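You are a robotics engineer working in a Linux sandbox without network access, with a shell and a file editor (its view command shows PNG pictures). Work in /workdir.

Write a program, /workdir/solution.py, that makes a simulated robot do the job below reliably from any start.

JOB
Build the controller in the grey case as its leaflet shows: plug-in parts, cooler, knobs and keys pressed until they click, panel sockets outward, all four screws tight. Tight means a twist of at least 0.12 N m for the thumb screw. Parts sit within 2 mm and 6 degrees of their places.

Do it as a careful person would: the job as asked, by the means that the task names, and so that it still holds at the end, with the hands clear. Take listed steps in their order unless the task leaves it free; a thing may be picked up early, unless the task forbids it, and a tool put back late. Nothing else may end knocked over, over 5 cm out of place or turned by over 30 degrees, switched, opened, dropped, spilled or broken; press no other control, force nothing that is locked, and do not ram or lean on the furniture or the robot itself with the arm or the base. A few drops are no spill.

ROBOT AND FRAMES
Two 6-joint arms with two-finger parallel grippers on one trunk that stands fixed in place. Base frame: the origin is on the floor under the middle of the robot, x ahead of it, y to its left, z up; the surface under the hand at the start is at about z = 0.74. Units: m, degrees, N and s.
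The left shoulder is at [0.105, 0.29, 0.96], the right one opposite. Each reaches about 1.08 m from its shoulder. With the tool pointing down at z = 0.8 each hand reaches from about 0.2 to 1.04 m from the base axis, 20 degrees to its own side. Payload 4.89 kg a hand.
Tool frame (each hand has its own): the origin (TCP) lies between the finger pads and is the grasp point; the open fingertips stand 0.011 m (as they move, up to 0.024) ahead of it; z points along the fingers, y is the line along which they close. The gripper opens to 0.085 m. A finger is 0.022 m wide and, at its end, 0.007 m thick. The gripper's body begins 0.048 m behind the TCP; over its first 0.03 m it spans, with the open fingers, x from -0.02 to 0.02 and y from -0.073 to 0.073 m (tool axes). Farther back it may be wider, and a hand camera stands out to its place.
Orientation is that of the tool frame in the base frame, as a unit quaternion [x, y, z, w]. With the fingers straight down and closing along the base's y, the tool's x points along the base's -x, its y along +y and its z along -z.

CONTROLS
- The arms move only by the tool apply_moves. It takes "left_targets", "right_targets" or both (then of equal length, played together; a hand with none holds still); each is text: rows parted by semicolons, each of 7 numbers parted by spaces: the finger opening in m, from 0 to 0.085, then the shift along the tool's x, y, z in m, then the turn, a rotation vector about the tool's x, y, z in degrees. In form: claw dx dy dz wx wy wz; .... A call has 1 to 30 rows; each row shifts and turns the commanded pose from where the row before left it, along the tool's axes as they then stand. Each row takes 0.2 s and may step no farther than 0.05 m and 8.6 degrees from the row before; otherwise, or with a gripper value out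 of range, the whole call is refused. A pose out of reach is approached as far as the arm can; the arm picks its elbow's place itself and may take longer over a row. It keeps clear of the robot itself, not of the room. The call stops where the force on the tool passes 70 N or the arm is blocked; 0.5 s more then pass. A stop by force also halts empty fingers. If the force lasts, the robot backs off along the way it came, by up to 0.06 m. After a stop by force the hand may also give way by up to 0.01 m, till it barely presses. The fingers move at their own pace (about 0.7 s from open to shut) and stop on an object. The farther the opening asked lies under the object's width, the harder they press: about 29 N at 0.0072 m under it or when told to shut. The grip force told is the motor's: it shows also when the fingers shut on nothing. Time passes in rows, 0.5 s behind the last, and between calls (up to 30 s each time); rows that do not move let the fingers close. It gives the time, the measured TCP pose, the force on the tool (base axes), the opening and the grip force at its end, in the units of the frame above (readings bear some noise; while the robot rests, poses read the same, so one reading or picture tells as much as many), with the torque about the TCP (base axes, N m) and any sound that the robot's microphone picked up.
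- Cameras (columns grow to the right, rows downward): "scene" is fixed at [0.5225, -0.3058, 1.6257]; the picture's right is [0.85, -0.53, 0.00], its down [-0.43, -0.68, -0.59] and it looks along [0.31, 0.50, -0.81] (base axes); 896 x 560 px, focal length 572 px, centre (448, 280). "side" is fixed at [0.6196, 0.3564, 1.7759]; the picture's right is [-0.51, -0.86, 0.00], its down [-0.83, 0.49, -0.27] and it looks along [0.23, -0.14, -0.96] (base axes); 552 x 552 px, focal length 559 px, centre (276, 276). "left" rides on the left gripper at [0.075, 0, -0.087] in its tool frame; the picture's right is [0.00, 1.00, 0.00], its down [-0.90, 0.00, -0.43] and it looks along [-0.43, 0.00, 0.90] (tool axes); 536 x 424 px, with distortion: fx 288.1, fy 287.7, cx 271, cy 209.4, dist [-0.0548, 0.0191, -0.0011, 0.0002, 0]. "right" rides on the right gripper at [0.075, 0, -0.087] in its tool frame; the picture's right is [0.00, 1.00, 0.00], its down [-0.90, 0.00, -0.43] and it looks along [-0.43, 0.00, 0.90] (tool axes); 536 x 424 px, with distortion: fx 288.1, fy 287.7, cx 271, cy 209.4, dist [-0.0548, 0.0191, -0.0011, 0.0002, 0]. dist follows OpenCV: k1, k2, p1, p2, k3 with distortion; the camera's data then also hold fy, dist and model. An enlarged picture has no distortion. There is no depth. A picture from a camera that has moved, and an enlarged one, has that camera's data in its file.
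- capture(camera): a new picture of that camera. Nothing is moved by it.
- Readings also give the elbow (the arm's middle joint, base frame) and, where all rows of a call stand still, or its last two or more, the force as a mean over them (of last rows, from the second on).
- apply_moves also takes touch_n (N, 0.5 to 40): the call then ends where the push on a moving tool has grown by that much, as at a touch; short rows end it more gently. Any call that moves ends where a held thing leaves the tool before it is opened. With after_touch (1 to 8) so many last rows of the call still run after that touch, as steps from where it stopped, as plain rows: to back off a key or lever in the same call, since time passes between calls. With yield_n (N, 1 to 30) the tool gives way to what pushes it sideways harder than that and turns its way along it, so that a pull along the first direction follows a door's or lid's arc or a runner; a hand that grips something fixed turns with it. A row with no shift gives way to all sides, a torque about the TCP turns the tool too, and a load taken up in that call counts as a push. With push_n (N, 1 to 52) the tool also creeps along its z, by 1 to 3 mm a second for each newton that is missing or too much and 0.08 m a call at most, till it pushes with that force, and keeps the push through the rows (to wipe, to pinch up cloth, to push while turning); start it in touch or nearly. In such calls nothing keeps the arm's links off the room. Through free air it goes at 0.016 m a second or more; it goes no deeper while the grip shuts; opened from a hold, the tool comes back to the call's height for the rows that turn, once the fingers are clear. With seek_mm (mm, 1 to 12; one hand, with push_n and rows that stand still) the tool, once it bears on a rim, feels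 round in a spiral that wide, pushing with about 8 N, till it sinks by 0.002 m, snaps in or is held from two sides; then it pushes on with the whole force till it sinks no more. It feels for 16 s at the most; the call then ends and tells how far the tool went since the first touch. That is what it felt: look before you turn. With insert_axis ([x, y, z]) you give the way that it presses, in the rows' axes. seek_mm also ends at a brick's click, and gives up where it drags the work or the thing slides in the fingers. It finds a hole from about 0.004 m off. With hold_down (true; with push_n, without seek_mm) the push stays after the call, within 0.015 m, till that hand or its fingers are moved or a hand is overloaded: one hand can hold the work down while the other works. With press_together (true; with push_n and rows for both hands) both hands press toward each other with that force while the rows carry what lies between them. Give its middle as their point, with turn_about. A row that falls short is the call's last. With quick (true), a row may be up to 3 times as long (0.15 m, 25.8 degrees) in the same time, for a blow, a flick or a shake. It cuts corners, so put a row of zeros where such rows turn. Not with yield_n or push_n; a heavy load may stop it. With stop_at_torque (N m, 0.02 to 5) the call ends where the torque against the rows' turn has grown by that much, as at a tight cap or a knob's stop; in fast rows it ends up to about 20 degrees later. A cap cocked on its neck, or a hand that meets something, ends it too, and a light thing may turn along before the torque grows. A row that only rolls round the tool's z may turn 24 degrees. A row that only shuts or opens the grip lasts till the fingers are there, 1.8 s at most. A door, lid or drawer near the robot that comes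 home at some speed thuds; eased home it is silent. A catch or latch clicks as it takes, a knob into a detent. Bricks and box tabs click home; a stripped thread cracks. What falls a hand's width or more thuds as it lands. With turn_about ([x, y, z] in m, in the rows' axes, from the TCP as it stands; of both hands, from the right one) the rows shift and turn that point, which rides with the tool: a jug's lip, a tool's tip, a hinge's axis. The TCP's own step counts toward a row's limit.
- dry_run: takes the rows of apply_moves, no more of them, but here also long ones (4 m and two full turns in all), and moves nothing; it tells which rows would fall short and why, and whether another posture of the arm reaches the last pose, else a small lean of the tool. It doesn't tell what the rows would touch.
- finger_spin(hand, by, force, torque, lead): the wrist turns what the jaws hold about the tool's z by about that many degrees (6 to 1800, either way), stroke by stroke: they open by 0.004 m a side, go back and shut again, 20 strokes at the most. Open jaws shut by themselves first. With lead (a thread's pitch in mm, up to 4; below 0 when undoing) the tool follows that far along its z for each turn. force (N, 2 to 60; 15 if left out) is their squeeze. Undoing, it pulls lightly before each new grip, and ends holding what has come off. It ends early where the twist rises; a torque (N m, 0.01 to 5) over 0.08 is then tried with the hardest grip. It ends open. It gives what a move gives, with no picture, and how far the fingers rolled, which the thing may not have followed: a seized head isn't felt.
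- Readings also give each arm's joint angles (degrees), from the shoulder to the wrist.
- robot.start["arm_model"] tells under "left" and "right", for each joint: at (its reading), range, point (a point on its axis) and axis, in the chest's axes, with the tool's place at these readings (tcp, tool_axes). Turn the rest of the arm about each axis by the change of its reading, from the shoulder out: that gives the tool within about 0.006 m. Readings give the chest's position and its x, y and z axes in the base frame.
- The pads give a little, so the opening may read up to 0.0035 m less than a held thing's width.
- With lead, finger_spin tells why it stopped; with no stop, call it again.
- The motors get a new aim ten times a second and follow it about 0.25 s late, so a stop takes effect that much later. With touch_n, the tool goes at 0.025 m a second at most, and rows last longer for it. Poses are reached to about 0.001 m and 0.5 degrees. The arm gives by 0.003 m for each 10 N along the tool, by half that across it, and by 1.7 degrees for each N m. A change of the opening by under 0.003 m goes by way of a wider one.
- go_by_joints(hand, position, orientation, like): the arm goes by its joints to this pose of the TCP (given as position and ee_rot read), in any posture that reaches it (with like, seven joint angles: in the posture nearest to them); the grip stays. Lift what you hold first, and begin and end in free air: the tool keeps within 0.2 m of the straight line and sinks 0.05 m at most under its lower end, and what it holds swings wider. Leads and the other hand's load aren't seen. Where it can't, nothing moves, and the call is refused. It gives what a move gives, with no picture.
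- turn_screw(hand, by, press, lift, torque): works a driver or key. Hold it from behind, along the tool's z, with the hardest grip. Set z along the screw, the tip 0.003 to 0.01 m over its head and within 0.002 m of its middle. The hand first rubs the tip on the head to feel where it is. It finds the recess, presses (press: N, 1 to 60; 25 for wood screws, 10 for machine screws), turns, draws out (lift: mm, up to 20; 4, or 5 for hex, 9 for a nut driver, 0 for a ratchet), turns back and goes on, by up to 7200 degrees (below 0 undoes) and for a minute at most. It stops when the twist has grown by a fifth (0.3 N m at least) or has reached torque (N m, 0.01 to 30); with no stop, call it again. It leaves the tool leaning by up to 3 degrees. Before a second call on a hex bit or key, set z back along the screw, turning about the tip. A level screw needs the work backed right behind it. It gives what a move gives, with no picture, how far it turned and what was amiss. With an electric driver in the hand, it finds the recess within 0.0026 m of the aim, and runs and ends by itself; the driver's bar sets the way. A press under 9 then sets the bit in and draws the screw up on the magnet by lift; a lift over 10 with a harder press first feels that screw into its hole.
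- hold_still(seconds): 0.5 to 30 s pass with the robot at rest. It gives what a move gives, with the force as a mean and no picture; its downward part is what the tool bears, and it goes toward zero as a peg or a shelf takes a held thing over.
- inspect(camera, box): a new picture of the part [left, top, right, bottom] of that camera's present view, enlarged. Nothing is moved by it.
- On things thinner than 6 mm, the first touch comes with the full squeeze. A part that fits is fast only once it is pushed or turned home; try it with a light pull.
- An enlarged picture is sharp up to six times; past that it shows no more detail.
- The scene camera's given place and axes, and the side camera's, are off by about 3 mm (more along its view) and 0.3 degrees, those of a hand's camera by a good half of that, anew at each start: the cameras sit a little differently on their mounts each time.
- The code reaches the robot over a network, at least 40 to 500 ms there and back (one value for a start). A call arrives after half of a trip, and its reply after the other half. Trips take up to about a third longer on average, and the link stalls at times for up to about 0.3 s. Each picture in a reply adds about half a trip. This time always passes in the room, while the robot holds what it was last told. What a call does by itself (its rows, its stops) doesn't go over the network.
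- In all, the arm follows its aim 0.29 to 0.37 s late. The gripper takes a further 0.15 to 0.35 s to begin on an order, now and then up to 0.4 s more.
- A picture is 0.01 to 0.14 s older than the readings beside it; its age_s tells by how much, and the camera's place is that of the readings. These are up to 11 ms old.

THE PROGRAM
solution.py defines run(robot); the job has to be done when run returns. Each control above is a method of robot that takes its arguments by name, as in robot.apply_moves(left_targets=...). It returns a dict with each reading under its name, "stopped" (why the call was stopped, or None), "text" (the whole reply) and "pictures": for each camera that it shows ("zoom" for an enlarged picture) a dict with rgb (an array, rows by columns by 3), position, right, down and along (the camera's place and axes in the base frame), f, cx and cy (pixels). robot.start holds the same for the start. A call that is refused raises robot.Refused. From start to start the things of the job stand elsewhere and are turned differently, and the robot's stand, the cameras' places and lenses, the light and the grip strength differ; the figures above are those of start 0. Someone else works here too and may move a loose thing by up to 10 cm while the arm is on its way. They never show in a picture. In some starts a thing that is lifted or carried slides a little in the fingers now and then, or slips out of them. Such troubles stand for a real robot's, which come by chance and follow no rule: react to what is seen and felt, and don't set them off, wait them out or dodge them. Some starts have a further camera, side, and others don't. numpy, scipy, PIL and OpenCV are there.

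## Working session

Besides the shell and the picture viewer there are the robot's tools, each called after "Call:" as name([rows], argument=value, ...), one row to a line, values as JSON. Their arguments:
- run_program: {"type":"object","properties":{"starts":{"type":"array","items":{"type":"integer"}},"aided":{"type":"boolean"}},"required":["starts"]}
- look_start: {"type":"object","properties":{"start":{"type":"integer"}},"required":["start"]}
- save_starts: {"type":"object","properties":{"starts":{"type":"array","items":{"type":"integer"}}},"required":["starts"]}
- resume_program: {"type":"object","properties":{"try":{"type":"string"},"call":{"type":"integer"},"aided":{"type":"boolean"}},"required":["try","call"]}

Start 0 reads:
time: 0.0
left_position: [0.5829, 0.4605, 1.0314]
left_ee_rot: [0.0, 1.0, 0.0, 0.0]
left_ft_force: [0.5, -0.1, 0.5]
left_torque: [-0.01, -0.01, -0.02]
left_finger_gap: 0.0851
left_grasp_force: 0.0
left_joint angles: [-19.2, 4.2, 0.0, 102.2, 106.3, 90.0, -19.2]
left_elbow: [0.0925, 0.4263, 1.3845]
right_position: [0.6432, -0.0679, 0.9856]
right_ee_rot: [0.0, 1.0, 0.0, 0.0]
right_ft_force: [-0.3, 0.2, 0.5]
right_torque: [-0.01, 0.01, -0.03]
right_finger_gap: 0.0851
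right_grasp_force: 0.0
right_joint angles: [19.8, 26.9, 0.0, 79.6, 106.5, 90.0, 19.8]
right_elbow: [0.238, -0.349, 1.3385]
chest position: [0.0001, 0.0002, 0.9598]
chest axes: [[1.0, -0.0002, 0.0], [0.0002, 1.0, 0.0], [0.0, 0.0, 1.0]]
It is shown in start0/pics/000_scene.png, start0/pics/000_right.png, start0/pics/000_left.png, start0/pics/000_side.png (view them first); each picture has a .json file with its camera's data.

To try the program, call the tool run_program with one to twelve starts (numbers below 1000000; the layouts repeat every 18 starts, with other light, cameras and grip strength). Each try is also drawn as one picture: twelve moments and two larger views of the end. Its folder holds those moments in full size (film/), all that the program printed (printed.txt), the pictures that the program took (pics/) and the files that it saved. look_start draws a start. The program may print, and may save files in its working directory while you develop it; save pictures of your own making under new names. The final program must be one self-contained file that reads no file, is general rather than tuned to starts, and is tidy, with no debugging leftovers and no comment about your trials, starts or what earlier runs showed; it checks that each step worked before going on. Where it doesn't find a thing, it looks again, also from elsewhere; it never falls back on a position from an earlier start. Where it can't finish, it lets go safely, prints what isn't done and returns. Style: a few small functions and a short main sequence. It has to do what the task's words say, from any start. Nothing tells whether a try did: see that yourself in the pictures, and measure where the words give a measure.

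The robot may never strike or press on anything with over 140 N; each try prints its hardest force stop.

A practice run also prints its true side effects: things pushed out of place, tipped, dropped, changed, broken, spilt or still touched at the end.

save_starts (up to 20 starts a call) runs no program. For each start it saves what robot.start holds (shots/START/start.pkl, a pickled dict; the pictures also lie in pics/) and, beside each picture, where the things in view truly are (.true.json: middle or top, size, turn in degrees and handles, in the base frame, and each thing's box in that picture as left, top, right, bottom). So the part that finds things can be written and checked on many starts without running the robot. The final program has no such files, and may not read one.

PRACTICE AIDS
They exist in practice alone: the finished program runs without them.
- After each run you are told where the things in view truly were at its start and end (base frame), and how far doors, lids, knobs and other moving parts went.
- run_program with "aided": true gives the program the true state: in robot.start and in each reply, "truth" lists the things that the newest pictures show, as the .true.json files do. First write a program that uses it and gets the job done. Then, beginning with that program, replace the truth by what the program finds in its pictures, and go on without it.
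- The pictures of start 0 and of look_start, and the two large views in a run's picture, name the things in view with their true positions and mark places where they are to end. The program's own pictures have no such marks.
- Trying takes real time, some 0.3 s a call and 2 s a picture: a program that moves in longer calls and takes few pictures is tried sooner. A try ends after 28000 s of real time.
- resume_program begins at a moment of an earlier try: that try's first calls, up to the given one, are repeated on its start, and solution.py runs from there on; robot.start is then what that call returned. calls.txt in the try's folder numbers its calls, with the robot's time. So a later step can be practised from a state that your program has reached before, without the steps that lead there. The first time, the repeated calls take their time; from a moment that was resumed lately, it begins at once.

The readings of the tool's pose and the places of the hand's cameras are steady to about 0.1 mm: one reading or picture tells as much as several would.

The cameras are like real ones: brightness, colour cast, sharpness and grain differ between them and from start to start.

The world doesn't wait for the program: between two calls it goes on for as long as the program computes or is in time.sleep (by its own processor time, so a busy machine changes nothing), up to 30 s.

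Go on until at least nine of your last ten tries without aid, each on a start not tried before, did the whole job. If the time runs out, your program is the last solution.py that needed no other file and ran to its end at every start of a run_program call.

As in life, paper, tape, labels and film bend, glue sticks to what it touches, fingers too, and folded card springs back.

```bash
cd /workdir; ls -laR . | head -50; cat start0/pics/*.json; nproc; free -g; python3 -c "import cv2, scipy, numpy; print(cv2.__version__, scipy.__version__, numpy.__version__)"; pip list 2>/dev/null
```

```text
.:
total 16
drwxr-xr-x  4 agent agent 4096 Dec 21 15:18 .
drwxr-xr-x 22 root  root  4096 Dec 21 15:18 ..
drwxr-xr-x  2 agent agent 4096 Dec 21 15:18 pics
drwxr-xr-x  3 agent agent 4096 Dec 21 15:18 start0

./pics:
total 8
drwxr-xr-x 2 agent agent 4096 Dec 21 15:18 .
drwxr-xr-x 4 agent agent 4096 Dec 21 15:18 ..

./start0:
total 12
drwxr-xr-x 3 agent agent 4096 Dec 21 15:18 .
drwxr-xr-x 4 agent agent 4096 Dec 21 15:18 ..
drwxr-xr-x 2 agent agent 4096 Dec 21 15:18 pics

./start0/pics:
total 1612
drwxr-xr-x 2 agent agent   4096 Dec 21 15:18 .
drwxr-xr-x 3 agent agent   4096 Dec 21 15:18 ..
-rw-r--r-- 1 agent agent    273 Jan  1  1970 000_left.json
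-rw-r--r-- 1 agent agent 268457 Jan  1  1970 000_left.png
-rw-r--r-- 1 agent agent    275 Jan  1  1970 000_right.json
-rw-r--r-- 1 agent agent 249325 Jan  1  1970 000_right.png
-rw-r--r-- 1 agent agent    198 Jan  1  1970 000_scene.json
-rw-r--r-- 1 agent agent 671551 Jan  1  1970 000_scene.png
-rw-r--r-- 1 agent agent    198 Jan  1  1970 000_side.json
-rw-r--r-- 1 agent agent 432096 Jan  1  1970 000_side.png
{"position": [0.507, 0.4607, 1.1186], "right": [0.0001, 1.0, 0.0001], "down": [0.9026, -0.0001, 0.4303], "along": [0.4303, 0.0001, -0.9026], "f": 288.1, "cx": 271.0, "cy": 209.4, "fy": 287.7, "dist": [-0.0548, 0.0191, -0.0011, 0.0002, 0], "model": "radial", "age_s": 0.041}{"position": [0.5677, -0.0678, 1.0735], "right": [-0.0003, 1.0, 0.0002], "down": [0.9027, 0.0002, 0.4303], "along": [0.4303, 0.0003, -0.9027], "f": 288.1, "cx": 271.0, "cy": 209.4, "fy": 287.7, "dist": [-0.0548, 0.0191, -0.0011, 0.0002, 0], "model": "radial", "age_s": 0.046}{"position": [0.5225, -0.3058, 1.6257], "right": [0.8473, -0.5312, 0.0], "down": [-0.4288, -0.6839, -0.5902], "along": [0.3135, 0.5001, -0.8072], "f": 571.6, "cx": 448.0, "cy": 280.0, "age_s": 0.05}{"position": [0.6196, 0.3564, 1.7759], "right": [-0.5061, -0.8625, 0.0], "down": [-0.8309, 0.4876, -0.2679], "along": [0.231, -0.1356, -0.9635], "f": 558.8, "cx": 276.0, "cy": 276.0, "age_s": 0.027}2
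               total        used        free      shared  buff/cache   available
Mem:               3           0           3           0           0           3
Swap:              0           0           0
4.12.0 1.16.1 2.3.5
```

View /workdir/start0/pics/000_scene.png

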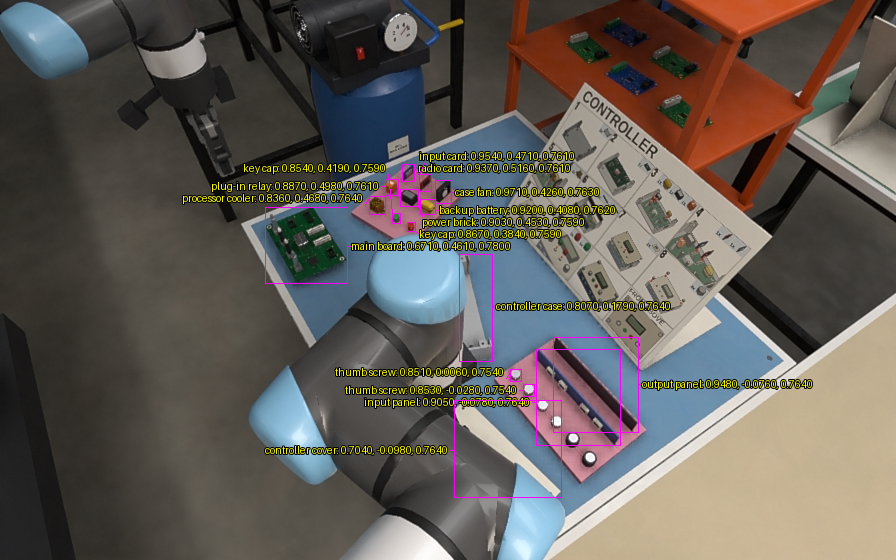

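View /workdir/start0/pics/000_right.png

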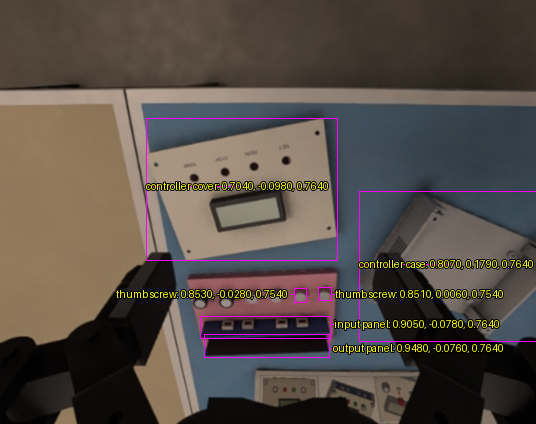

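View /workdir/start0/pics/000_left.png

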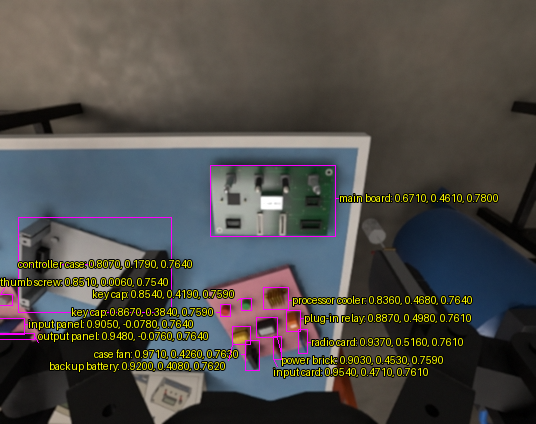

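View /workdir/start0/pics/000_side.png

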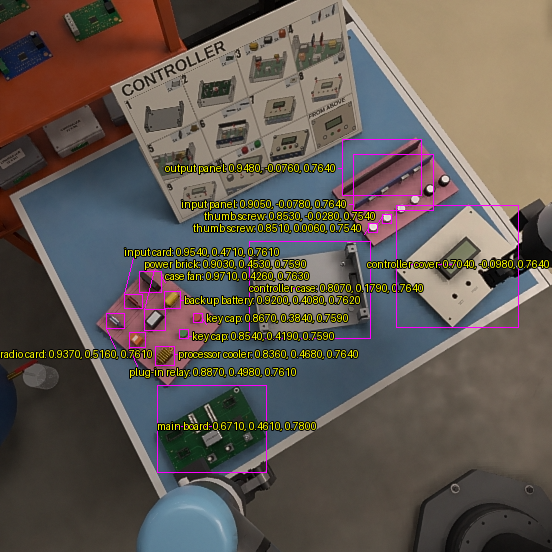

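Call:
save_starts(starts=[0,1,2,3,4,5,6,7,8,9,10,11,12,13,14,15,16,17])

```text
shots/0: start.pkl, pics/000_scene.true.json, pics/000_right.true.json, pics/000_left.true.json, pics/000_side.true.json
shots/1: start.pkl, pics/000_scene.true.json, pics/000_right.true.json, pics/000_left.true.json, pics/000_side.true.json
shots/2: start.pkl, pics/000_scene.true.json, pics/000_right.true.json, pics/000_left.true.json, pics/000_side.true.json
shots/3: start.pkl, pics/000_scene.true.json, pics/000_right.true.json, pics/000_left.true.json, pics/000_side.true.json
shots/4: start.pkl, pics/000_scene.true.json, pics/000_right.true.json, pics/000_left.true.json, pics/000_side.true.json
shots/5: start.pkl, pics/000_scene.true.json, pics/000_right.true.json, pics/000_left.true.json, pics/000_side.true.json
shots/6: start.pkl, pics/000_scene.true.json, pics/000_right.true.json, pics/000_left.true.json, pics/000_side.true.json
shots/7: start.pkl, pics/000_scene.true.json, pics/000_right.true.json, pics/000_left.true.json, pics/000_side.true.json
shots/8: start.pkl, pics/000_scene.true.json, pics/000_right.true.json, pics/000_left.true.json, pics/000_side.true.json
shots/9: start.pkl, pics/000_scene.true.json, pics/000_right.true.json, pics/000_left.true.json, pics/000_side.true.json
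shots/10: start.pkl, pics/000_scene.true.json, pics/000_right.true.json, pics/000_left.true.json, pics/000_side.true.json
shots/11: start.pkl, pics/000_scene.true.json, pics/000_right.true.json, pics/000_left.true.json, pics/000_side.true.json
shots/12: start.pkl, pics/000_scene.true.json, pics/000_right.true.json, pics/000_left.true.json, pics/000_side.true.json
shots/13: start.pkl, pics/000_scene.true.json, pics/000_right.true.json, pics/000_left.true.json, pics/000_side.true.json
shots/14: start.pkl, pics/000_scene.true.json, pics/000_right.true.json, pics/000_left.true.json, pics/000_side.true.json
shots/15: start.pkl, pics/000_scene.true.json, pics/000_right.true.json, pics/000_left.true.json, pics/000_side.true.json
shots/16: start.pkl, pics/000_scene.true.json, pics/000_right.true.json, pics/000_left.true.json, pics/000_side.true.json
shots/17: start.pkl, pics/000_scene.true.json, pics/000_right.true.json, pics/000_left.true.json, pics/000_side.true.json
```

```bash
cd /workdir; ls shots/0 shots/0/pics; for c in scene side left right; do echo; echo $c; cat shots/0/pics/000_$c.true.json; done; python3 -c "
import pickle
s=pickle.load(open('shots/0/start.pkl','rb'))
for k,v in s.items():
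    if k=='pictures':
        for c,p in v.items(): print(c,{a:(b if a!='rgb' else b.shape) for a,b in p.items()})
    else: print(k,repr(v))
"
```

```text
shots/0:
pics
start.pkl

shots/0/pics:
000_left.json
000_left.png
000_left.true.json
000_right.json
000_right.png
000_right.true.json
000_scene.json
000_scene.png
000_scene.true.json
000_side.json
000_side.png
000_side.true.json

scene
{"time_s": 0.0, "things": [{"name": "controller case", "centre": [0.807, 0.179, 0.764], "size": [0.2, 0.148, 0.048], "yaw": -112.0, "tilt": 0, "foot_top_z": [0.74, 0.788], "box": [459, 254, 492, 361]}, {"name": "main board", "centre": [0.671, 0.461, 0.78], "size": [0.164, 0.104, 0.053], "yaw": -91.0, "tilt": 0, "foot_top_z": [0.754, 0.807], "box": [265, 207, 347, 283]}, {"name": "case fan", "centre": [0.971, 0.426, 0.763], "size": [0.01, 0.04, 0.04], "yaw": -70.0, "tilt": 0, "foot_top_z": [0.743, 0.783], "box": [435, 180, 451, 203]}, {"name": "input panel", "centre": [0.905, -0.078, 0.764], "size": [0.187, 0.007, 0.042], "yaw": -87.0, "tilt": 1, "foot_top_z": [0.743, 0.785], "box": [536, 349, 620, 445]}, {"name": "output panel", "centre": [0.948, -0.076, 0.764], "size": [0.187, 0.007, 0.042], "yaw": -87.0, "tilt": 1, "foot_top_z": [0.743, 0.785], "box": [553, 337, 638, 432]}, {"name": "controller cover", "centre": [0.704, -0.098, 0.764], "size": [0.2, 0.148, 0.02], "yaw": -79.0, "tilt": 0, "foot_top_z": [0.754, 0.774], "box": [454, 400, 561, 497]}, {"name": "plug-in relay", "centre": [0.887, 0.498, 0.761], "size": [0.021, 0.016, 0.029], "yaw": 20.0, "tilt": 0, "foot_top_z": [0.747, 0.776], "box": [385, 179, 398, 195]}, {"name": "power brick", "centre": [0.903, 0.453, 0.759], "size": [0.032, 0.02, 0.025], "yaw": -70.0, "tilt": 0, "foot_top_z": [0.747, 0.772], "box": [400, 189, 418, 206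]}, {"name": "radio card", "centre": [0.937, 0.516, 0.761], "size": [0.008, 0.036, 0.028], "yaw": -70.0, "tilt": 0, "foot_top_z": [0.747, 0.775], "box": [402, 164, 414, 181]}, {"name": "input card", "centre": [0.954, 0.471, 0.761], "size": [0.008, 0.036, 0.028], "yaw": 110.0, "tilt": 0, "foot_top_z": [0.747, 0.775], "box": [419, 174, 431, 191]}, {"name": "backup battery", "centre": [0.92, 0.408, 0.762], "size": [0.029, 0.015, 0.031], "yaw": -70.0, "tilt": 0, "foot_top_z": [0.747, 0.778], "box": [420, 199, 435, 214]}, {"name": "processor cooler", "centre": [0.836, 0.468, 0.764], "size": [0.042, 0.022, 0.022], "yaw": -70.0, "tilt": 0, "foot_top_z": [0.753, 0.775], "box": [369, 196, 385, 214]}, {"name": "key cap", "centre": [0.854, 0.419, 0.759], "size": [0.015, 0.015, 0.013], "yaw": -70.0, "tilt": 0, "foot_top_z": [0.753, 0.766], "box": [392, 213, 400, 223]}, {"name": "key cap", "centre": [0.867, 0.384, 0.759], "size": [0.015, 0.015, 0.013], "yaw": -70.0, "tilt": 0, "foot_top_z": [0.753, 0.766], "box": [407, 222, 415, 231]}, {"name": "thumb screw", "centre": [0.851, 0.006, 0.754], "size": [0.016, 0.016, 0.022], "yaw": -87.0, "tilt": 0, "foot_top_z": [0.743, 0.765], "box": [510, 369, 521, 381]}, {"name": "thumb screw", "centre": [0.853, -0.028, 0.754], "size": [0.016, 0.016, 0.022], "yaw": -87.0, "tilt": 0, "foot_top_z": [0.743, 0.765], "box": [523, 384, 534, 396]}]}
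side
{"time_s": 0.0, "things": [{"name": "controller case", "centre": [0.807, 0.179, 0.764], "size": [0.2, 0.148, 0.048], "yaw": -112.0, "tilt": 0, "foot_top_z": [0.74, 0.788], "box": [249, 241, 370, 338]}, {"name": "main board", "centre": [0.671, 0.461, 0.78], "size": [0.164, 0.104, 0.053], "yaw": -91.0, "tilt": 0, "foot_top_z": [0.754, 0.807], "box": [157, 385, 266, 472]}, {"name": "case fan", "centre": [0.971, 0.426, 0.763], "size": [0.01, 0.04, 0.04], "yaw": -70.0, "tilt": 0, "foot_top_z": [0.743, 0.783], "box": [139, 271, 161, 292]}, {"name": "input panel", "centre": [0.905, -0.078, 0.764], "size": [0.187, 0.007, 0.042], "yaw": -87.0, "tilt": 1, "foot_top_z": [0.743, 0.785], "box": [353, 154, 433, 210]}, {"name": "output panel", "centre": [0.948, -0.076, 0.764], "size": [0.187, 0.007, 0.042], "yaw": -87.0, "tilt": 1, "foot_top_z": [0.743, 0.785], "box": [342, 139, 421, 195]}, {"name": "controller cover", "centre": [0.704, -0.098, 0.764], "size": [0.2, 0.148, 0.02], "yaw": -79.0, "tilt": 0, "foot_top_z": [0.754, 0.774], "box": [396, 205, 518, 327]}, {"name": "plug-in relay", "centre": [0.887, 0.498, 0.761], "size": [0.021, 0.016, 0.029], "yaw": 20.0, "tilt": 0, "foot_top_z": [0.747, 0.776], "box": [129, 332, 145, 347]}, {"name": "power brick", "centre": [0.903, 0.453, 0.759], "size": [0.032, 0.02, 0.025], "yaw": -70.0, "tilt": 0, "foot_top_z": [0.747, 0.772], "box": [144, 309, 165, 330]}, {"name": "radio card", "centre": [0.937, 0.516, 0.761], "size": [0.008, 0.036, 0.028], "yaw": -70.0, "tilt": 0, "foot_top_z": [0.747, 0.775], "box": [106, 313, 124, 328]}, {"name": "input card", "centre": [0.954, 0.471, 0.761], "size": [0.008, 0.036, 0.028], "yaw": 110.0, "tilt": 0, "foot_top_z": [0.747, 0.775], "box": [124, 294, 142, 308]}, {"name": "backup battery", "centre": [0.92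, 0.408, 0.762], "size": [0.029, 0.015, 0.031], "yaw": -70.0, "tilt": 0, "foot_top_z": [0.747, 0.778], "box": [164, 291, 180, 308]}, {"name": "processor cooler", "centre": [0.836, 0.468, 0.764], "size": [0.042, 0.022, 0.022], "yaw": -70.0, "tilt": 0, "foot_top_z": [0.753, 0.775], "box": [155, 346, 174, 365]}, {"name": "key cap", "centre": [0.854, 0.419, 0.759], "size": [0.015, 0.015, 0.013], "yaw": -70.0, "tilt": 0, "foot_top_z": [0.753, 0.766], "box": [179, 329, 188, 338]}, {"name": "key cap", "centre": [0.867, 0.384, 0.759], "size": [0.015, 0.015, 0.013], "yaw": -70.0, "tilt": 0, "foot_top_z": [0.753, 0.766], "box": [193, 313, 202, 322]}, {"name": "thumb screw", "centre": [0.851, 0.006, 0.754], "size": [0.016, 0.016, 0.022], "yaw": -87.0, "tilt": 0, "foot_top_z": [0.743, 0.765], "box": [368, 223, 377, 232]}, {"name": "thumb screw", "centre": [0.853, -0.028, 0.754], "size": [0.016, 0.016, 0.022], "yaw": -87.0, "tilt": 0, "foot_top_z": [0.743, 0.765], "box": [382, 214, 391, 223]}]}
left
{"time_s": 0.0, "things": [{"name": "controller case", "centre": [0.807, 0.179, 0.764], "size": [0.2, 0.148, 0.048], "yaw": -112.0, "tilt": 0, "foot_top_z": [0.74, 0.788], "box": [18, 217, 171, 312]}, {"name": "main board", "centre": [0.671, 0.461, 0.78], "size": [0.164, 0.104, 0.053], "yaw": -91.0, "tilt": 0, "foot_top_z": [0.754, 0.807], "box": [210, 165, 335, 236]}, {"name": "case fan", "centre": [0.971, 0.426, 0.763], "size": [0.01, 0.04, 0.04], "yaw": -70.0, "tilt": 0, "foot_top_z": [0.743, 0.783], "box": [245, 340, 259, 370]}, {"name": "input panel", "centre": [0.905, -0.078, 0.764], "size": [0.187, 0.007, 0.042], "yaw": -87.0, "tilt": 1, "foot_top_z": [0.743, 0.785], "box": [-5, 318, 24, 334]}, {"name": "output panel", "centre": [0.948, -0.076, 0.764], "size": [0.187, 0.007, 0.042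], "yaw": -87.0, "tilt": 1, "foot_top_z": [0.743, 0.785], "box": [-5, 333, 34, 339]}, {"name": "controller cover", "centre": [0.704, -0.098, 0.764], "size": [0.2, 0.148, 0.02], "yaw": -79.0, "tilt": 0, "foot_top_z": [0.754, 0.774]}, {"name": "plug-in relay", "centre": [0.887, 0.498, 0.761], "size": [0.021, 0.016, 0.029], "yaw": 20.0, "tilt": 0, "foot_top_z": [0.747, 0.776], "box": [286, 310, 300, 331]}, {"name": "power brick", "centre": [0.903, 0.453, 0.759], "size": [0.032, 0.02, 0.025], "yaw": -70.0, "tilt": 0, "foot_top_z": [0.747, 0.772], "box": [256, 317, 277, 337]}, {"name": "radio card", "centre": [0.937, 0.516, 0.761], "size": [0.008, 0.036, 0.028], "yaw": -70.0, "tilt": 0, "foot_top_z": [0.747, 0.775], "box": [298, 329, 307, 353]}, {"name": "input card", "centre": [0.954, 0.471, 0.761], "size": [0.008, 0.036, 0.028], "yaw": 110.0, "tilt": 0, "foot_top_z": [0.747, 0.775], "box": [273, 336, 281, 359]}, {"name": "backup battery", "centre": [0.92, 0.408, 0.762], "size": [0.029, 0.015, 0.031], "yaw": -70.0, "tilt": 0, "foot_top_z": [0.747, 0.778], "box": [232, 326, 250, 344]}, {"name": "processor cooler", "centre": [0.836, 0.468, 0.764], "size": [0.042, 0.022, 0.022], "yaw": -70.0, "tilt": 0, "foot_top_z": [0.753, 0.775], "box": [263, 287, 288, 309]}, {"name": "key cap", "centre": [0.854, 0.419, 0.759], "size": [0.015, 0.015, 0.013], "yaw": -70.0, "tilt": 0, "foot_top_z": [0.753, 0.766], "box": [241, 298, 251, 310]}, {"name": "key cap", "centre": [0.867, 0.384, 0.759], "size": [0.015, 0.015, 0.013], "yaw": -70.0, "tilt": 0, "foot_top_z": [0.753, 0.766], "box": [220, 304, 230, 316]}, {"name": "thumb screw", "centre": [0.851, 0.006, 0.754], "size": [0.016, 0.016, 0.022], "yaw": -87.0, "tilt": 0, "foot_top_z": [0.743, 0.765], "box": [-3, 294, 12, 305]}, {"name": "thumb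 screw", "centre": [0.853, -0.028, 0.754], "size": [0.016, 0.016, 0.022], "yaw": -87.0, "tilt": 0, "foot_top_z": [0.743, 0.765]}]}
right
{"time_s": 0.0, "things": [{"name": "controller case", "centre": [0.807, 0.179, 0.764], "size": [0.2, 0.148, 0.048], "yaw": -112.0, "tilt": 0, "foot_top_z": [0.74, 0.788], "box": [359, 191, 549, 341]}, {"name": "main board", "centre": [0.671, 0.461, 0.78], "size": [0.164, 0.104, 0.053], "yaw": -91.0, "tilt": 0, "foot_top_z": [0.754, 0.807]}, {"name": "case fan", "centre": [0.971, 0.426, 0.763], "size": [0.01, 0.04, 0.04], "yaw": -70.0, "tilt": 0, "foot_top_z": [0.743, 0.783]}, {"name": "input panel", "centre": [0.905, -0.078, 0.764], "size": [0.187, 0.007, 0.042], "yaw": -87.0, "tilt": 1, "foot_top_z": [0.743, 0.785], "box": [200, 316, 330, 338]}, {"name": "output panel", "centre": [0.948, -0.076, 0.764], "size": [0.187, 0.007, 0.042], "yaw": -87.0, "tilt": 1, "foot_top_z": [0.743, 0.785], "box": [204, 334, 329, 357]}, {"name": "controller cover", "centre": [0.704, -0.098, 0.764], "size": [0.2, 0.148, 0.02], "yaw": -79.0, "tilt": 0, "foot_top_z": [0.754, 0.774], "box": [146, 118, 337, 260]}, {"name": "plug-in relay", "centre": [0.887, 0.498, 0.761], "size": [0.021, 0.016, 0.029], "yaw": 20.0, "tilt": 0, "foot_top_z": [0.747, 0.776]}, {"name": "power brick", "centre": [0.903, 0.453, 0.759], "size": [0.032, 0.02, 0.025], "yaw": -70.0, "tilt": 0, "foot_top_z": [0.747, 0.772]}, {"name": "radio card", "centre": [0.937, 0.516, 0.761], "size": [0.008, 0.036, 0.028], "yaw": -70.0, "tilt": 0, "foot_top_z": [0.747, 0.775]}, {"name": "input card", "centre": [0.954, 0.471, 0.761], "size": [0.008, 0.036, 0.028], "yaw": 110.0, "tilt": 0, "foot_top_z": [0.747, 0.775]}, {"name": "backup battery", "centre": [0.92, 0.408, 0.762], "size": [0.029, 0.015, 0.031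], "yaw": -70.0, "tilt": 0, "foot_top_z": [0.747, 0.778]}, {"name": "processor cooler", "centre": [0.836, 0.468, 0.764], "size": [0.042, 0.022, 0.022], "yaw": -70.0, "tilt": 0, "foot_top_z": [0.753, 0.775]}, {"name": "key cap", "centre": [0.854, 0.419, 0.759], "size": [0.015, 0.015, 0.013], "yaw": -70.0, "tilt": 0, "foot_top_z": [0.753, 0.766]}, {"name": "key cap", "centre": [0.867, 0.384, 0.759], "size": [0.015, 0.015, 0.013], "yaw": -70.0, "tilt": 0, "foot_top_z": [0.753, 0.766]}, {"name": "thumb screw", "centre": [0.851, 0.006, 0.754], "size": [0.016, 0.016, 0.022], "yaw": -87.0, "tilt": 0, "foot_top_z": [0.743, 0.765], "box": [318, 287, 331, 300]}, {"name": "thumb screw", "centre": [0.853, -0.028, 0.754], "size": [0.016, 0.016, 0.022], "yaw": -87.0, "tilt": 0, "foot_top_z": [0.743, 0.765], "box": [294, 288, 306, 302]}]}stopped None
text 'time: 0.0\nleft_position: [0.5829, 0.4605, 1.0314]\nleft_ee_rot: [0.0, 1.0, 0.0, 0.0]\nleft_ft_force: [0.5, -0.1, 0.5]\nleft_torque: [-0.01, -0.01, -0.02]\nleft_finger_gap: 0.0851\nleft_grasp_force: 0.0\nleft_joint angles: [-19.2, 4.2, 0.0, 102.2, 106.3, 90.0, -19.2]\nleft_elbow: [0.0925, 0.4263, 1.3845]\nright_position: [0.6432, -0.0679, 0.9856]\nright_ee_rot: [0.0, 1.0, 0.0, 0.0]\nright_ft_force: [-0.3, 0.2, 0.5]\nright_torque: [-0.01, 0.01, -0.03]\nright_finger_gap: 0.0851\nright_grasp_force: 0.0\nright_joint angles: [19.8, 26.9, 0.0, 79.6, 106.5, 90.0, 19.8]\nright_elbow: [0.238, -0.349, 1.3385]\nchest position: [0.0001, 0.0002, 0.9598]\nchest axes: [[1.0, -0.0002, 0.0], [0.0002, 1.0, 0.0], [0.0, 0.0, 1.0]]'
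time 0.0
left_position [0.5829, 0.4605, 1.0314]
left_ee_rot [0.0, 1.0, 0.0, 0.0]
left_ft_force [0.5, -0.1, 0.5]
left_torque [-0.01, -0.01, -0.02]
left_finger_gap 0.0851
left_grasp_force 0.0
left_joint angles [-19.2, 4.2, 0.0, 102.2, 106.3, 90.0, -19.2]
left_elbow [0.0925, 0.4263, 1.3845]
right_position [0.6432, -0.0679, 0.9856]
right_ee_rot [0.0, 1.0, 0.0, 0.0]
right_ft_force [-0.3, 0.2, 0.5]
right_torque [-0.01, 0.01, -0.03]
right_finger_gap 0.0851
right_grasp_force 0.0
right_joint angles [19.8, 26.9, 0.0, 79.6, 106.5, 90.0, 19.8]
right_elbow [0.238, -0.349, 1.3385]
chest position [0.0001, 0.0002, 0.9598]
chest axes [[1.0, -0.0002, 0.0], [0.0002, 1.0, 0.0], [0.0, 0.0, 1.0]]
scene {'position': array([ 0.5225, -0.3058,  1.6257]), 'right': array([ 0.8473, -0.5312,  0.    ]), 'down': array([-0.4288, -0.6839, -0.5902]), 'along': array([ 0.3135,  0.5001, -0.8072]), 'f': 571.6, 'cx': 448.0, 'cy': 280.0, 'age_s': 0.05, 'rgb': (560, 896, 3)}
right {'position': array([ 0.5677, -0.0678,  1.0735]), 'right': array([-3.e-04,  1.e+00,  2.e-04]), 'down': array([9.027e-01, 2.000e-04, 4.303e-01]), 'along': array([ 4.303e-01,  3.000e-04, -9.027e-01]), 'f': 288.1, 'cx': 271.0, 'cy': 209.4, 'fy': 287.7, 'dist': array([-0.0548,  0.0191, -0.0011,  0.0002,  0.    ]), 'model': 'radial', 'age_s': 0.046, 'rgb': (424, 536, 3)}
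left {'position': array([0.507 , 0.4607, 1.1186]), 'right': array([1.e-04, 1.e+00, 1.e-04]), 'down': array([ 9.026e-01, -1.000e-04,  4.303e-01]), 'along': array([ 4.303e-01,  1.000e-04, -9.026e-01]), 'f': 288.1, 'cx': 271.0, 'cy': 209.4, 'fy': 287.7, 'dist': array([-0.0548,  0.0191, -0.0011,  0.0002,  0.    ]), 'model': 'radial', 'age_s': 0.041, 'rgb': (424, 536, 3)}
side {'position': array([0.6196, 0.3564, 1.7759]), 'right': array([-0.5061, -0.8625,  0.    ]), 'down': array([-0.8309,  0.4876, -0.2679]), 'along': array([ 0.231 , -0.1356, -0.9635]), 'f': 558.8, 'cx': 276.0, 'cy': 276.0, 'age_s': 0.027, 'rgb': (552, 552, 3)}
arm_model {'left': {'at': [-19.23, 4.16, 0.0, 102.19, 106.35, 90.0, -19.24], 'range': [[-170.0, 170.0], [-95.0, 112.0], [0.0, 0.0], [2.0, 164.0], [-66.0, 273.0], [-170.0, 170.0], [-175.0, 175.0]], 'point': [[0.06, 0.42, 0.0], [0.1055, 0.2897, 0.0], [0.1055, 0.2897, 0.0], [0.0914, 0.4236, 0.4239], [0.4466, 0.5475, 0.3135], [0.4884, 0.4276, 0.3135], [0.5828, 0.4605, 0.2135]], 'axis': [[0.0, 0.0, -1.0], [-0.3294, 0.9442, 0.0], [0.0, 0.0, 0.0], [-0.3294, 0.9442, 0.0], [0.3294, -0.9442, 0.0], [0.9442, 0.3294, -0.0001], [0.0001, 0.0001, 1.0]], 'slides': [False, False, False, False, False, False, False], 'tcp': [0.5828, 0.4605, 0.0715], 'tool_axes': [[-1.0, 0.0002, 0.0001], [0.0002, 1.0, -0.0001], [-0.0001, -0.0001, -1.0]]}, 'right': {'at': [19.78, 26.88, 0.0, 79.63, 106.49, 89.99, 19.78], 'range': [[-170.0, 170.0], [-95.0, 112.0], [0.0, 0.0], [2.0, 164.0], [-66.0, 273.0], [-170.0, 170.0], [-175.0, 175.0]], 'point': [[0.06, -0.42, 0.0], [0.0133, -0.2901, 0.0], [0.0133, -0.2901, 0.0], [0.2384, -0.3484, 0.3791], [0.5921, -0.2212, 0.2677], [0.5491, -0.1017, 0.2677], [0.6432, -0.0678, 0.1676]], 'axis': [[0.0, 0.0, 1.0], [-0.3385, 0.941, 0.0], [0.0, 0.0, 0.0], [-0.3385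, 0.941, 0.0], [0.3385, -0.941, 0.0], [-0.941, -0.3385, 0.0003], [-0.0003, 0.0001, -1.0]], 'slides': [False, False, False, False, False, False, False], 'tcp': [0.6431, -0.0678, 0.0256], 'tool_axes': [[-1.0, 0.0, 0.0003], [0.0, 1.0, 0.0001], [-0.0003, 0.0001, -1.0]]}}
```

```bash
cd /workdir; mkdir -p w; cat > w/mont.py <<'E'
import pickle,numpy as np,cv2,json
ims=[]
for s in range(18):
    st=pickle.load(open(f'shots/{s}/start.pkl','rb'))
    print(s,list(st['pictures']),st['left_position'],st['right_position'],st['chest position'],st['left_ee_rot'])
    for c,p in st['pictures'].items():
        print('   ',c,p['rgb'].shape,p['f'],p['position'],p['along'],p.get('dist'))
    im=st['pictures'].get('side',st['pictures']['scene'])['rgb']
    ims.append(cv2.resize(im,(552,552)))
for k in range(3):
    m=np.vstack([np.hstack(ims[k*6+r*3:k*6+r*3+3]) for r in range(2)])
    cv2.imwrite(f'w/m{k}.png',m[:,:,::-1])
E
python3 w/mont.py
```

```text
0 ['scene', 'right', 'left', 'side'] [0.5829, 0.4605, 1.0314] [0.6432, -0.0679, 0.9856] [0.0001, 0.0002, 0.9598] [0.0, 1.0, 0.0, 0.0]
    scene (560, 896, 3) 571.6 [ 0.5225 -0.3058  1.6257] [ 0.3135  0.5001 -0.8072] None
    right (424, 536, 3) 288.1 [ 0.5677 -0.0678  1.0735] [ 4.303e-01  3.000e-04 -9.027e-01] [-0.0548  0.0191 -0.0011  0.0002  0.    ]
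    left (424, 536, 3) 288.1 [0.507  0.4607 1.1186] [ 4.303e-01  1.000e-04 -9.026e-01] [-0.0548  0.0191 -0.0011  0.0002  0.    ]
    side (552, 552, 3) 558.8 [0.6196 0.3564 1.7759] [ 0.231  -0.1356 -0.9635] None
1 ['scene', 'right', 'left', 'side'] [0.475, 0.3791, 1.0286] [0.5885, -0.1516, 1.0909] [-0.0003, -0.0001, 0.9601] [0.0, 1.0, 0.0, 0.0]
    scene (560, 896, 3) 769.3 [0.5357 0.2782 1.7712] [ 0.3041 -0.0526 -0.9512] None
    right (424, 536, 3) 288.1 [ 0.5124 -0.1516  1.1784] [ 4.308e-01  7.000e-04 -9.024e-01] [-0.0548  0.0191 -0.0011  0.0002  0.    ]
    left (424, 536, 3) 288.1 [0.3995 0.3791 1.1163] [ 4.309e-01  8.000e-04 -9.024e-01] [-0.0548  0.0191 -0.0011  0.0002  0.    ]
    side (552, 552, 3) 672.4 [1.0317 0.4434 2.0866] [-0.216  -0.2284 -0.9493] None
2 ['scene', 'right', 'left', 'side'] [0.6653, 0.4407, 1.0359] [0.554, -0.0846, 1.075] [-0.0002, -0.0, 0.9601] [0.0, 1.0, 0.0, 0.0]
    scene (560, 896, 3) 638.9 [ 0.5491 -0.5095  1.4362] [ 0.3475  0.6842 -0.6412] None
    right (424, 536, 3) 288.1 [ 0.4788 -0.0844  1.1627] [ 0.4315  0.0011 -0.9022] [-0.0548  0.0191 -0.0011  0.0002  0.    ]
    left (424, 536, 3) 288.1 [0.5904 0.4416 1.123 ] [ 4.308e-01  4.000e-04 -9.024e-01] [-0.0548  0.0191 -0.0011  0.0002  0.    ]
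    side (552, 552, 3) 545.3 [0.4808 0.0841 1.7569] [ 0.3655  0.1406 -0.9201] None
3 ['scene', 'right', 'left', 'side'] [0.553, 0.4138, 1.0033] [0.581, -0.1451, 1.0316] [0.0001, 0.0001, 0.9601] [0.0, 1.0, 0.0, 0.0]
    scene (560, 896, 3) 735.4 [0.9558 0.1831 1.7912] [-0.1993  0.0248 -0.9796] None
    right (424, 536, 3) 288.1 [ 0.506  -0.1449  1.1197] [ 4.302e-01  3.000e-04 -9.027e-01] [-0.0548  0.0191 -0.0011  0.0002  0.    ]
    left (424, 536, 3) 288.1 [0.4772 0.4145 1.0904] [ 4.306e-01 -2.000e-04 -9.026e-01] [-0.0548  0.0191 -0.0011  0.0002  0.    ]
    side (552, 552, 3) 758.3 [ 0.3339 -0.4133  1.8814] [ 0.3887  0.4833 -0.7844] None
4 ['scene', 'right', 'left', 'side'] [0.63, 0.375, 1.001] [0.5506, -0.1056, 1.0068] [0.0, -0.0001, 0.96] [0.0, 1.0, 0.0, 0.0]
    scene (560, 896, 3) 605.4 [ 0.6511 -0.5563  1.4244] [ 0.1946  0.7466 -0.6362] None
    right (424, 536, 3) 288.1 [ 0.4751 -0.1056  1.0948] [ 0.4305  0.0011 -0.9025] [-0.0548  0.0191 -0.0011  0.0002  0.    ]
    left (424, 536, 3) 288.1 [0.554  0.3748 1.0882] [ 4.302e-01  5.000e-04 -9.028e-01] [-0.0548  0.0191 -0.0011  0.0002  0.    ]
    side (552, 552, 3) 592.0 [0.7305 0.1282 1.8154] [ 0.1098  0.0717 -0.9914] None
5 ['scene', 'right', 'left', 'side'] [0.6333, 0.4624, 0.9928] [0.6413, -0.165, 1.0051] [0.0, 0.0001, 0.9599] [0.0, 1.0, 0.0, 0.0]
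    scene (560, 896, 3) 751.6 [ 1.3584 -0.0575  1.5648] [-0.5946  0.2495 -0.7643] None
    right (424, 536, 3) 288.1 [ 0.5663 -0.1651  1.093 ] [ 4.292e-01 -4.000e-04 -9.032e-01] [-0.0548  0.0191 -0.0011  0.0002  0.    ]
    left (424, 536, 3) 288.1 [0.5577 0.463  1.08  ] [ 0.4299 -0.0012 -0.9029] [-0.0548  0.0191 -0.0011  0.0002  0.    ]
    side (552, 552, 3) 555.3 [0.5919 0.1491 1.7664] [ 0.2437  0.0477 -0.9687] None
6 ['scene', 'right', 'left', 'side'] [0.6173, 0.3634, 1.0284] [0.5456, -0.1273, 1.0778] [0.0001, 0.0001, 0.9599] [0.0, 1.0, 0.0, 0.0]
    scene (560, 896, 3) 575.9 [ 0.6658 -0.4782  1.5126] [ 0.1842  0.6728 -0.7165] None
    right (424, 536, 3) 288.1 [ 0.4706 -0.1277  1.1657] [ 4.325e-01 -1.000e-04 -9.016e-01] [-0.0548  0.0191 -0.0011  0.0002  0.    ]
    left (424, 536, 3) 288.1 [0.5422 0.3626 1.1155] [ 0.432  -0.0011 -0.9019] [-0.0548  0.0191 -0.0011  0.0002  0.    ]
    side (552, 552, 3) 583.0 [0.4697 0.0819 1.7397] [ 0.3759  0.1018 -0.921 ] None
7 ['scene', 'right', 'left', 'side'] [0.681, 0.3993, 1.0467] [0.5522, -0.0957, 1.0435] [-0.0, -0.0, 0.96] [0.0, 1.0, 0.0, 0.0]
    scene (560, 896, 3) 621.6 [ 0.5537 -0.4907  1.4825] [ 0.3401  0.6558 -0.674 ] None
    right (424, 536, 3) 288.1 [ 0.4773 -0.0962  1.1313] [ 0.4316 -0.     -0.9021] [-0.0548  0.0191 -0.0011  0.0002  0.    ]
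    left (424, 536, 3) 288.1 [0.6065 0.399  1.1339] [ 4.312e-01 -9.000e-04 -9.023e-01] [-0.0548  0.0191 -0.0011  0.0002  0.    ]
    side (552, 552, 3) 604.2 [0.5611 0.1792 1.8077] [ 0.2701  0.0074 -0.9628] None
8 ['scene', 'right', 'left', 'side'] [0.4939, 0.412, 0.9928] [0.549, -0.1136, 0.9966] [0.0001, -0.0, 0.9599] [0.0, 1.0, 0.0, 0.0]
    scene (560, 896, 3) 593.3 [ 0.6879 -0.5702  1.3922] [ 0.1501  0.7675 -0.6232] None
    right (424, 536, 3) 288.1 [ 0.4742 -0.1134  1.0848] [ 0.43   -0.0016 -0.9028] [-0.0548  0.0191 -0.0011  0.0002  0.    ]
    left (424, 536, 3) 288.1 [0.4193 0.4127 1.08  ] [ 0.4298 -0.0019 -0.9029] [-0.0548  0.0191 -0.0011  0.0002  0.    ]
    side (552, 552, 3) 758.3 [0.408  0.1296 2.0928] [ 0.3218  0.0265 -0.9464] None
9 ['scene', 'right', 'left', 'side'] [0.6017, 0.4594, 1.093] [0.6282, -0.099, 1.0132] [0.0001, -0.0001, 0.9602] [0.0, 1.0, 0.0, 0.0]
    scene (560, 896, 3) 761.2 [1.4455 0.4988 1.4313] [-0.6971 -0.3398 -0.6314] None
    right (424, 536, 3) 288.1 [ 0.5532 -0.0991  1.101 ] [ 4.298e-01 -8.000e-04 -9.029e-01] [-0.0548  0.0191 -0.0011  0.0002  0.    ]
    left (424, 536, 3) 288.1 [0.5272 0.4588 1.1802] [ 0.4299 -0.0013 -0.9029] [-0.0548  0.0191 -0.0011  0.0002  0.    ]
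    side (552, 552, 3) 758.3 [ 0.3871 -0.0029  2.0793] [ 0.3192  0.1294 -0.9388] None
10 ['scene', 'right', 'left', 'side'] [0.5166, 0.3798, 1.0506] [0.5872, -0.0866, 0.996] [0.0, 0.0001, 0.9601] [0.0, 1.0, 0.0, 0.0]
    scene (560, 896, 3) 585.7 [ 0.7239 -0.4169  1.581 ] [ 0.1319  0.6152 -0.7773] None
    right (424, 536, 3) 288.1 [ 0.5124 -0.0866  1.084 ] [ 4.304e-01  5.000e-04 -9.027e-01] [-0.0548  0.0191 -0.0011  0.0002  0.    ]
    left (424, 536, 3) 288.1 [0.4424 0.38   1.138 ] [ 4.306e-01  1.000e-04 -9.025e-01] [-0.0548  0.0191 -0.0011  0.0002  0.    ]
    side (552, 552, 3) 758.3 [0.4326 0.1765 2.0922] [ 0.3099 -0.0032 -0.9508] None
11 ['scene', 'right', 'left', 'side'] [0.4781, 0.3906, 1.0839] [0.618, -0.0892, 1.0138] [-0.0001, -0.0, 0.9599] [0.0, 1.0, 0.0, 0.0]
    scene (560, 896, 3) 769.3 [ 0.5077 -0.582   1.8484] [ 0.2573  0.5841 -0.7698] None
    right (424, 536, 3) 288.1 [ 0.5432 -0.089   1.102 ] [ 4.306e-01  1.000e-04 -9.026e-01] [-0.0548  0.0191 -0.0011  0.0002  0.    ]
    left (424, 536, 3) 288.1 [0.4033 0.3911 1.1712] [ 4.305e-01  1.000e-04 -9.026e-01] [-0.0548  0.0191 -0.0011  0.0002  0.    ]
    side (552, 552, 3) 597.5 [0.4698 0.2269 1.7402] [ 0.3706 -0.0441 -0.9277] None
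12 ['scene', 'right', 'left', 'side'] [0.585, 0.4784, 1.0547] [0.5461, -0.126, 1.063] [0.0001, -0.0, 0.96] [0.0, 1.0, 0.0, 0.0]
    scene (560, 896, 3) 769.3 [ 0.2752 -0.4593  1.8562] [ 0.4107  0.4966 -0.7647] None
    right (424, 536, 3) 288.1 [ 0.4708 -0.1261  1.1507] [ 4.305e-01  7.000e-04 -9.025e-01] [-0.0548  0.0191 -0.0011  0.0002  0.    ]
    left (424, 536, 3) 288.1 [0.5093 0.4782 1.142 ] [ 0.4301 -0.     -0.9027] [-0.0548  0.0191 -0.0011  0.0002  0.    ]
    side (552, 552, 3) 616.8 [0.6005 0.223  1.7737] [ 0.2368 -0.0459 -0.9705] None
13 ['scene', 'right', 'left', 'side'] [0.6943, 0.3995, 1.0337] [0.5722, -0.1582, 1.0299] [0.0001, 0.0, 0.96] [0.0, 1.0, 0.0, 0.0]
    scene (560, 896, 3) 675.9 [1.38   0.6671 1.3758] [-0.6525 -0.492  -0.5763] None
    right (424, 536, 3) 288.1 [ 0.497  -0.1577  1.1179] [ 0.4299  0.0016 -0.9029] [-0.0548  0.0191 -0.0011  0.0002  0.    ]
    left (424, 536, 3) 288.1 [0.6188 0.4004 1.1208] [ 4.301e-01  3.000e-04 -9.028e-01] [-0.0548  0.0191 -0.0011  0.0002  0.    ]
    side (552, 552, 3) 689.5 [ 0.6038 -0.6568  1.2373] [ 0.2518  0.8589 -0.446 ] None
14 ['scene', 'right', 'left', 'side'] [0.5371, 0.3987, 1.0366] [0.6228, -0.1759, 0.998] [0.0, 0.0, 0.96] [0.0, 1.0, 0.0, 0.0]
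    scene (560, 896, 3) 576.0 [ 0.5623 -0.3724  1.5525] [ 0.2866  0.5749 -0.7664] None
    right (424, 536, 3) 288.1 [ 0.5475 -0.1758  1.0858] [ 4.307e-01 -1.000e-04 -9.025e-01] [-0.0548  0.0191 -0.0011  0.0002  0.    ]
    left (424, 536, 3) 288.1 [0.4616 0.3996 1.124 ] [ 0.4308 -0.0012 -0.9024] [-0.0548  0.0191 -0.0011  0.0002  0.    ]
    side (552, 552, 3) 758.3 [ 0.4552 -0.013   2.0672] [ 0.2687  0.1425 -0.9526] None
15 ['scene', 'right', 'left', 'side'] [0.669, 0.422, 1.0279] [0.5545, -0.0813, 1.0506] [-0.0002, 0.0, 0.9599] [0.0, 1.0, 0.0, 0.0]
    scene (560, 896, 3) 769.3 [ 0.3339 -0.4691  1.8384] [ 0.3962  0.5178 -0.7582] None
    right (424, 536, 3) 288.1 [ 0.4797 -0.081   1.1384] [ 4.316e-01  8.000e-04 -9.021e-01] [-0.0548  0.0191 -0.0011  0.0002  0.    ]
    left (424, 536, 3) 288.1 [0.5945 0.4228 1.1153] [ 0.4311 -0.     -0.9023] [-0.0548  0.0191 -0.0011  0.0002  0.    ]
    side (552, 552, 3) 580.9 [0.4913 0.1362 1.7259] [ 0.3558  0.0568 -0.9328] None
16 ['scene', 'right', 'left', 'side'] [0.5225, 0.3292, 1.0556] [0.5527, -0.0925, 1.0635] [0.0001, -0.0, 0.9599] [0.0, 1.0, 0.0, 0.0]
    scene (560, 896, 3) 583.1 [ 0.521  -0.3524  1.5962] [ 0.2938  0.5473 -0.7837] None
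    right (424, 536, 3) 288.1 [ 0.4773 -0.0924  1.1513] [ 0.4299  0.001  -0.9029] [-0.0548  0.0191 -0.0011  0.0002  0.    ]
    left (424, 536, 3) 288.1 [0.4466 0.3291 1.1431] [ 4.294e-01  6.000e-04 -9.031e-01] [-0.0548  0.0191 -0.0011  0.0002  0.    ]
    side (552, 552, 3) 565.7 [0.5881 0.2166 1.7982] [ 0.2057 -0.0175 -0.9785] None
17 ['scene', 'right', 'left', 'side'] [0.583, 0.3908, 0.9889] [0.6336, -0.1639, 1.0569] [-0.0001, 0.0, 0.96] [0.0, 1.0, 0.0, 0.0]
    scene (560, 896, 3) 769.3 [0.6    0.2221 1.7647] [ 0.2608 -0.0444 -0.9644] None
    right (424, 536, 3) 288.1 [ 0.5582 -0.1638  1.1445] [ 4.294e-01 -9.000e-04 -9.031e-01] [-0.0548  0.0191 -0.0011  0.0002  0.    ]
    left (424, 536, 3) 288.1 [0.5076 0.3905 1.0762] [ 0.4298 -0.0013 -0.9029] [-0.0548  0.0191 -0.0011  0.0002  0.    ]
    side (552, 552, 3) 758.3 [ 1.0837 -0.0352  2.1019] [-0.1954  0.1735 -0.9652] None
```

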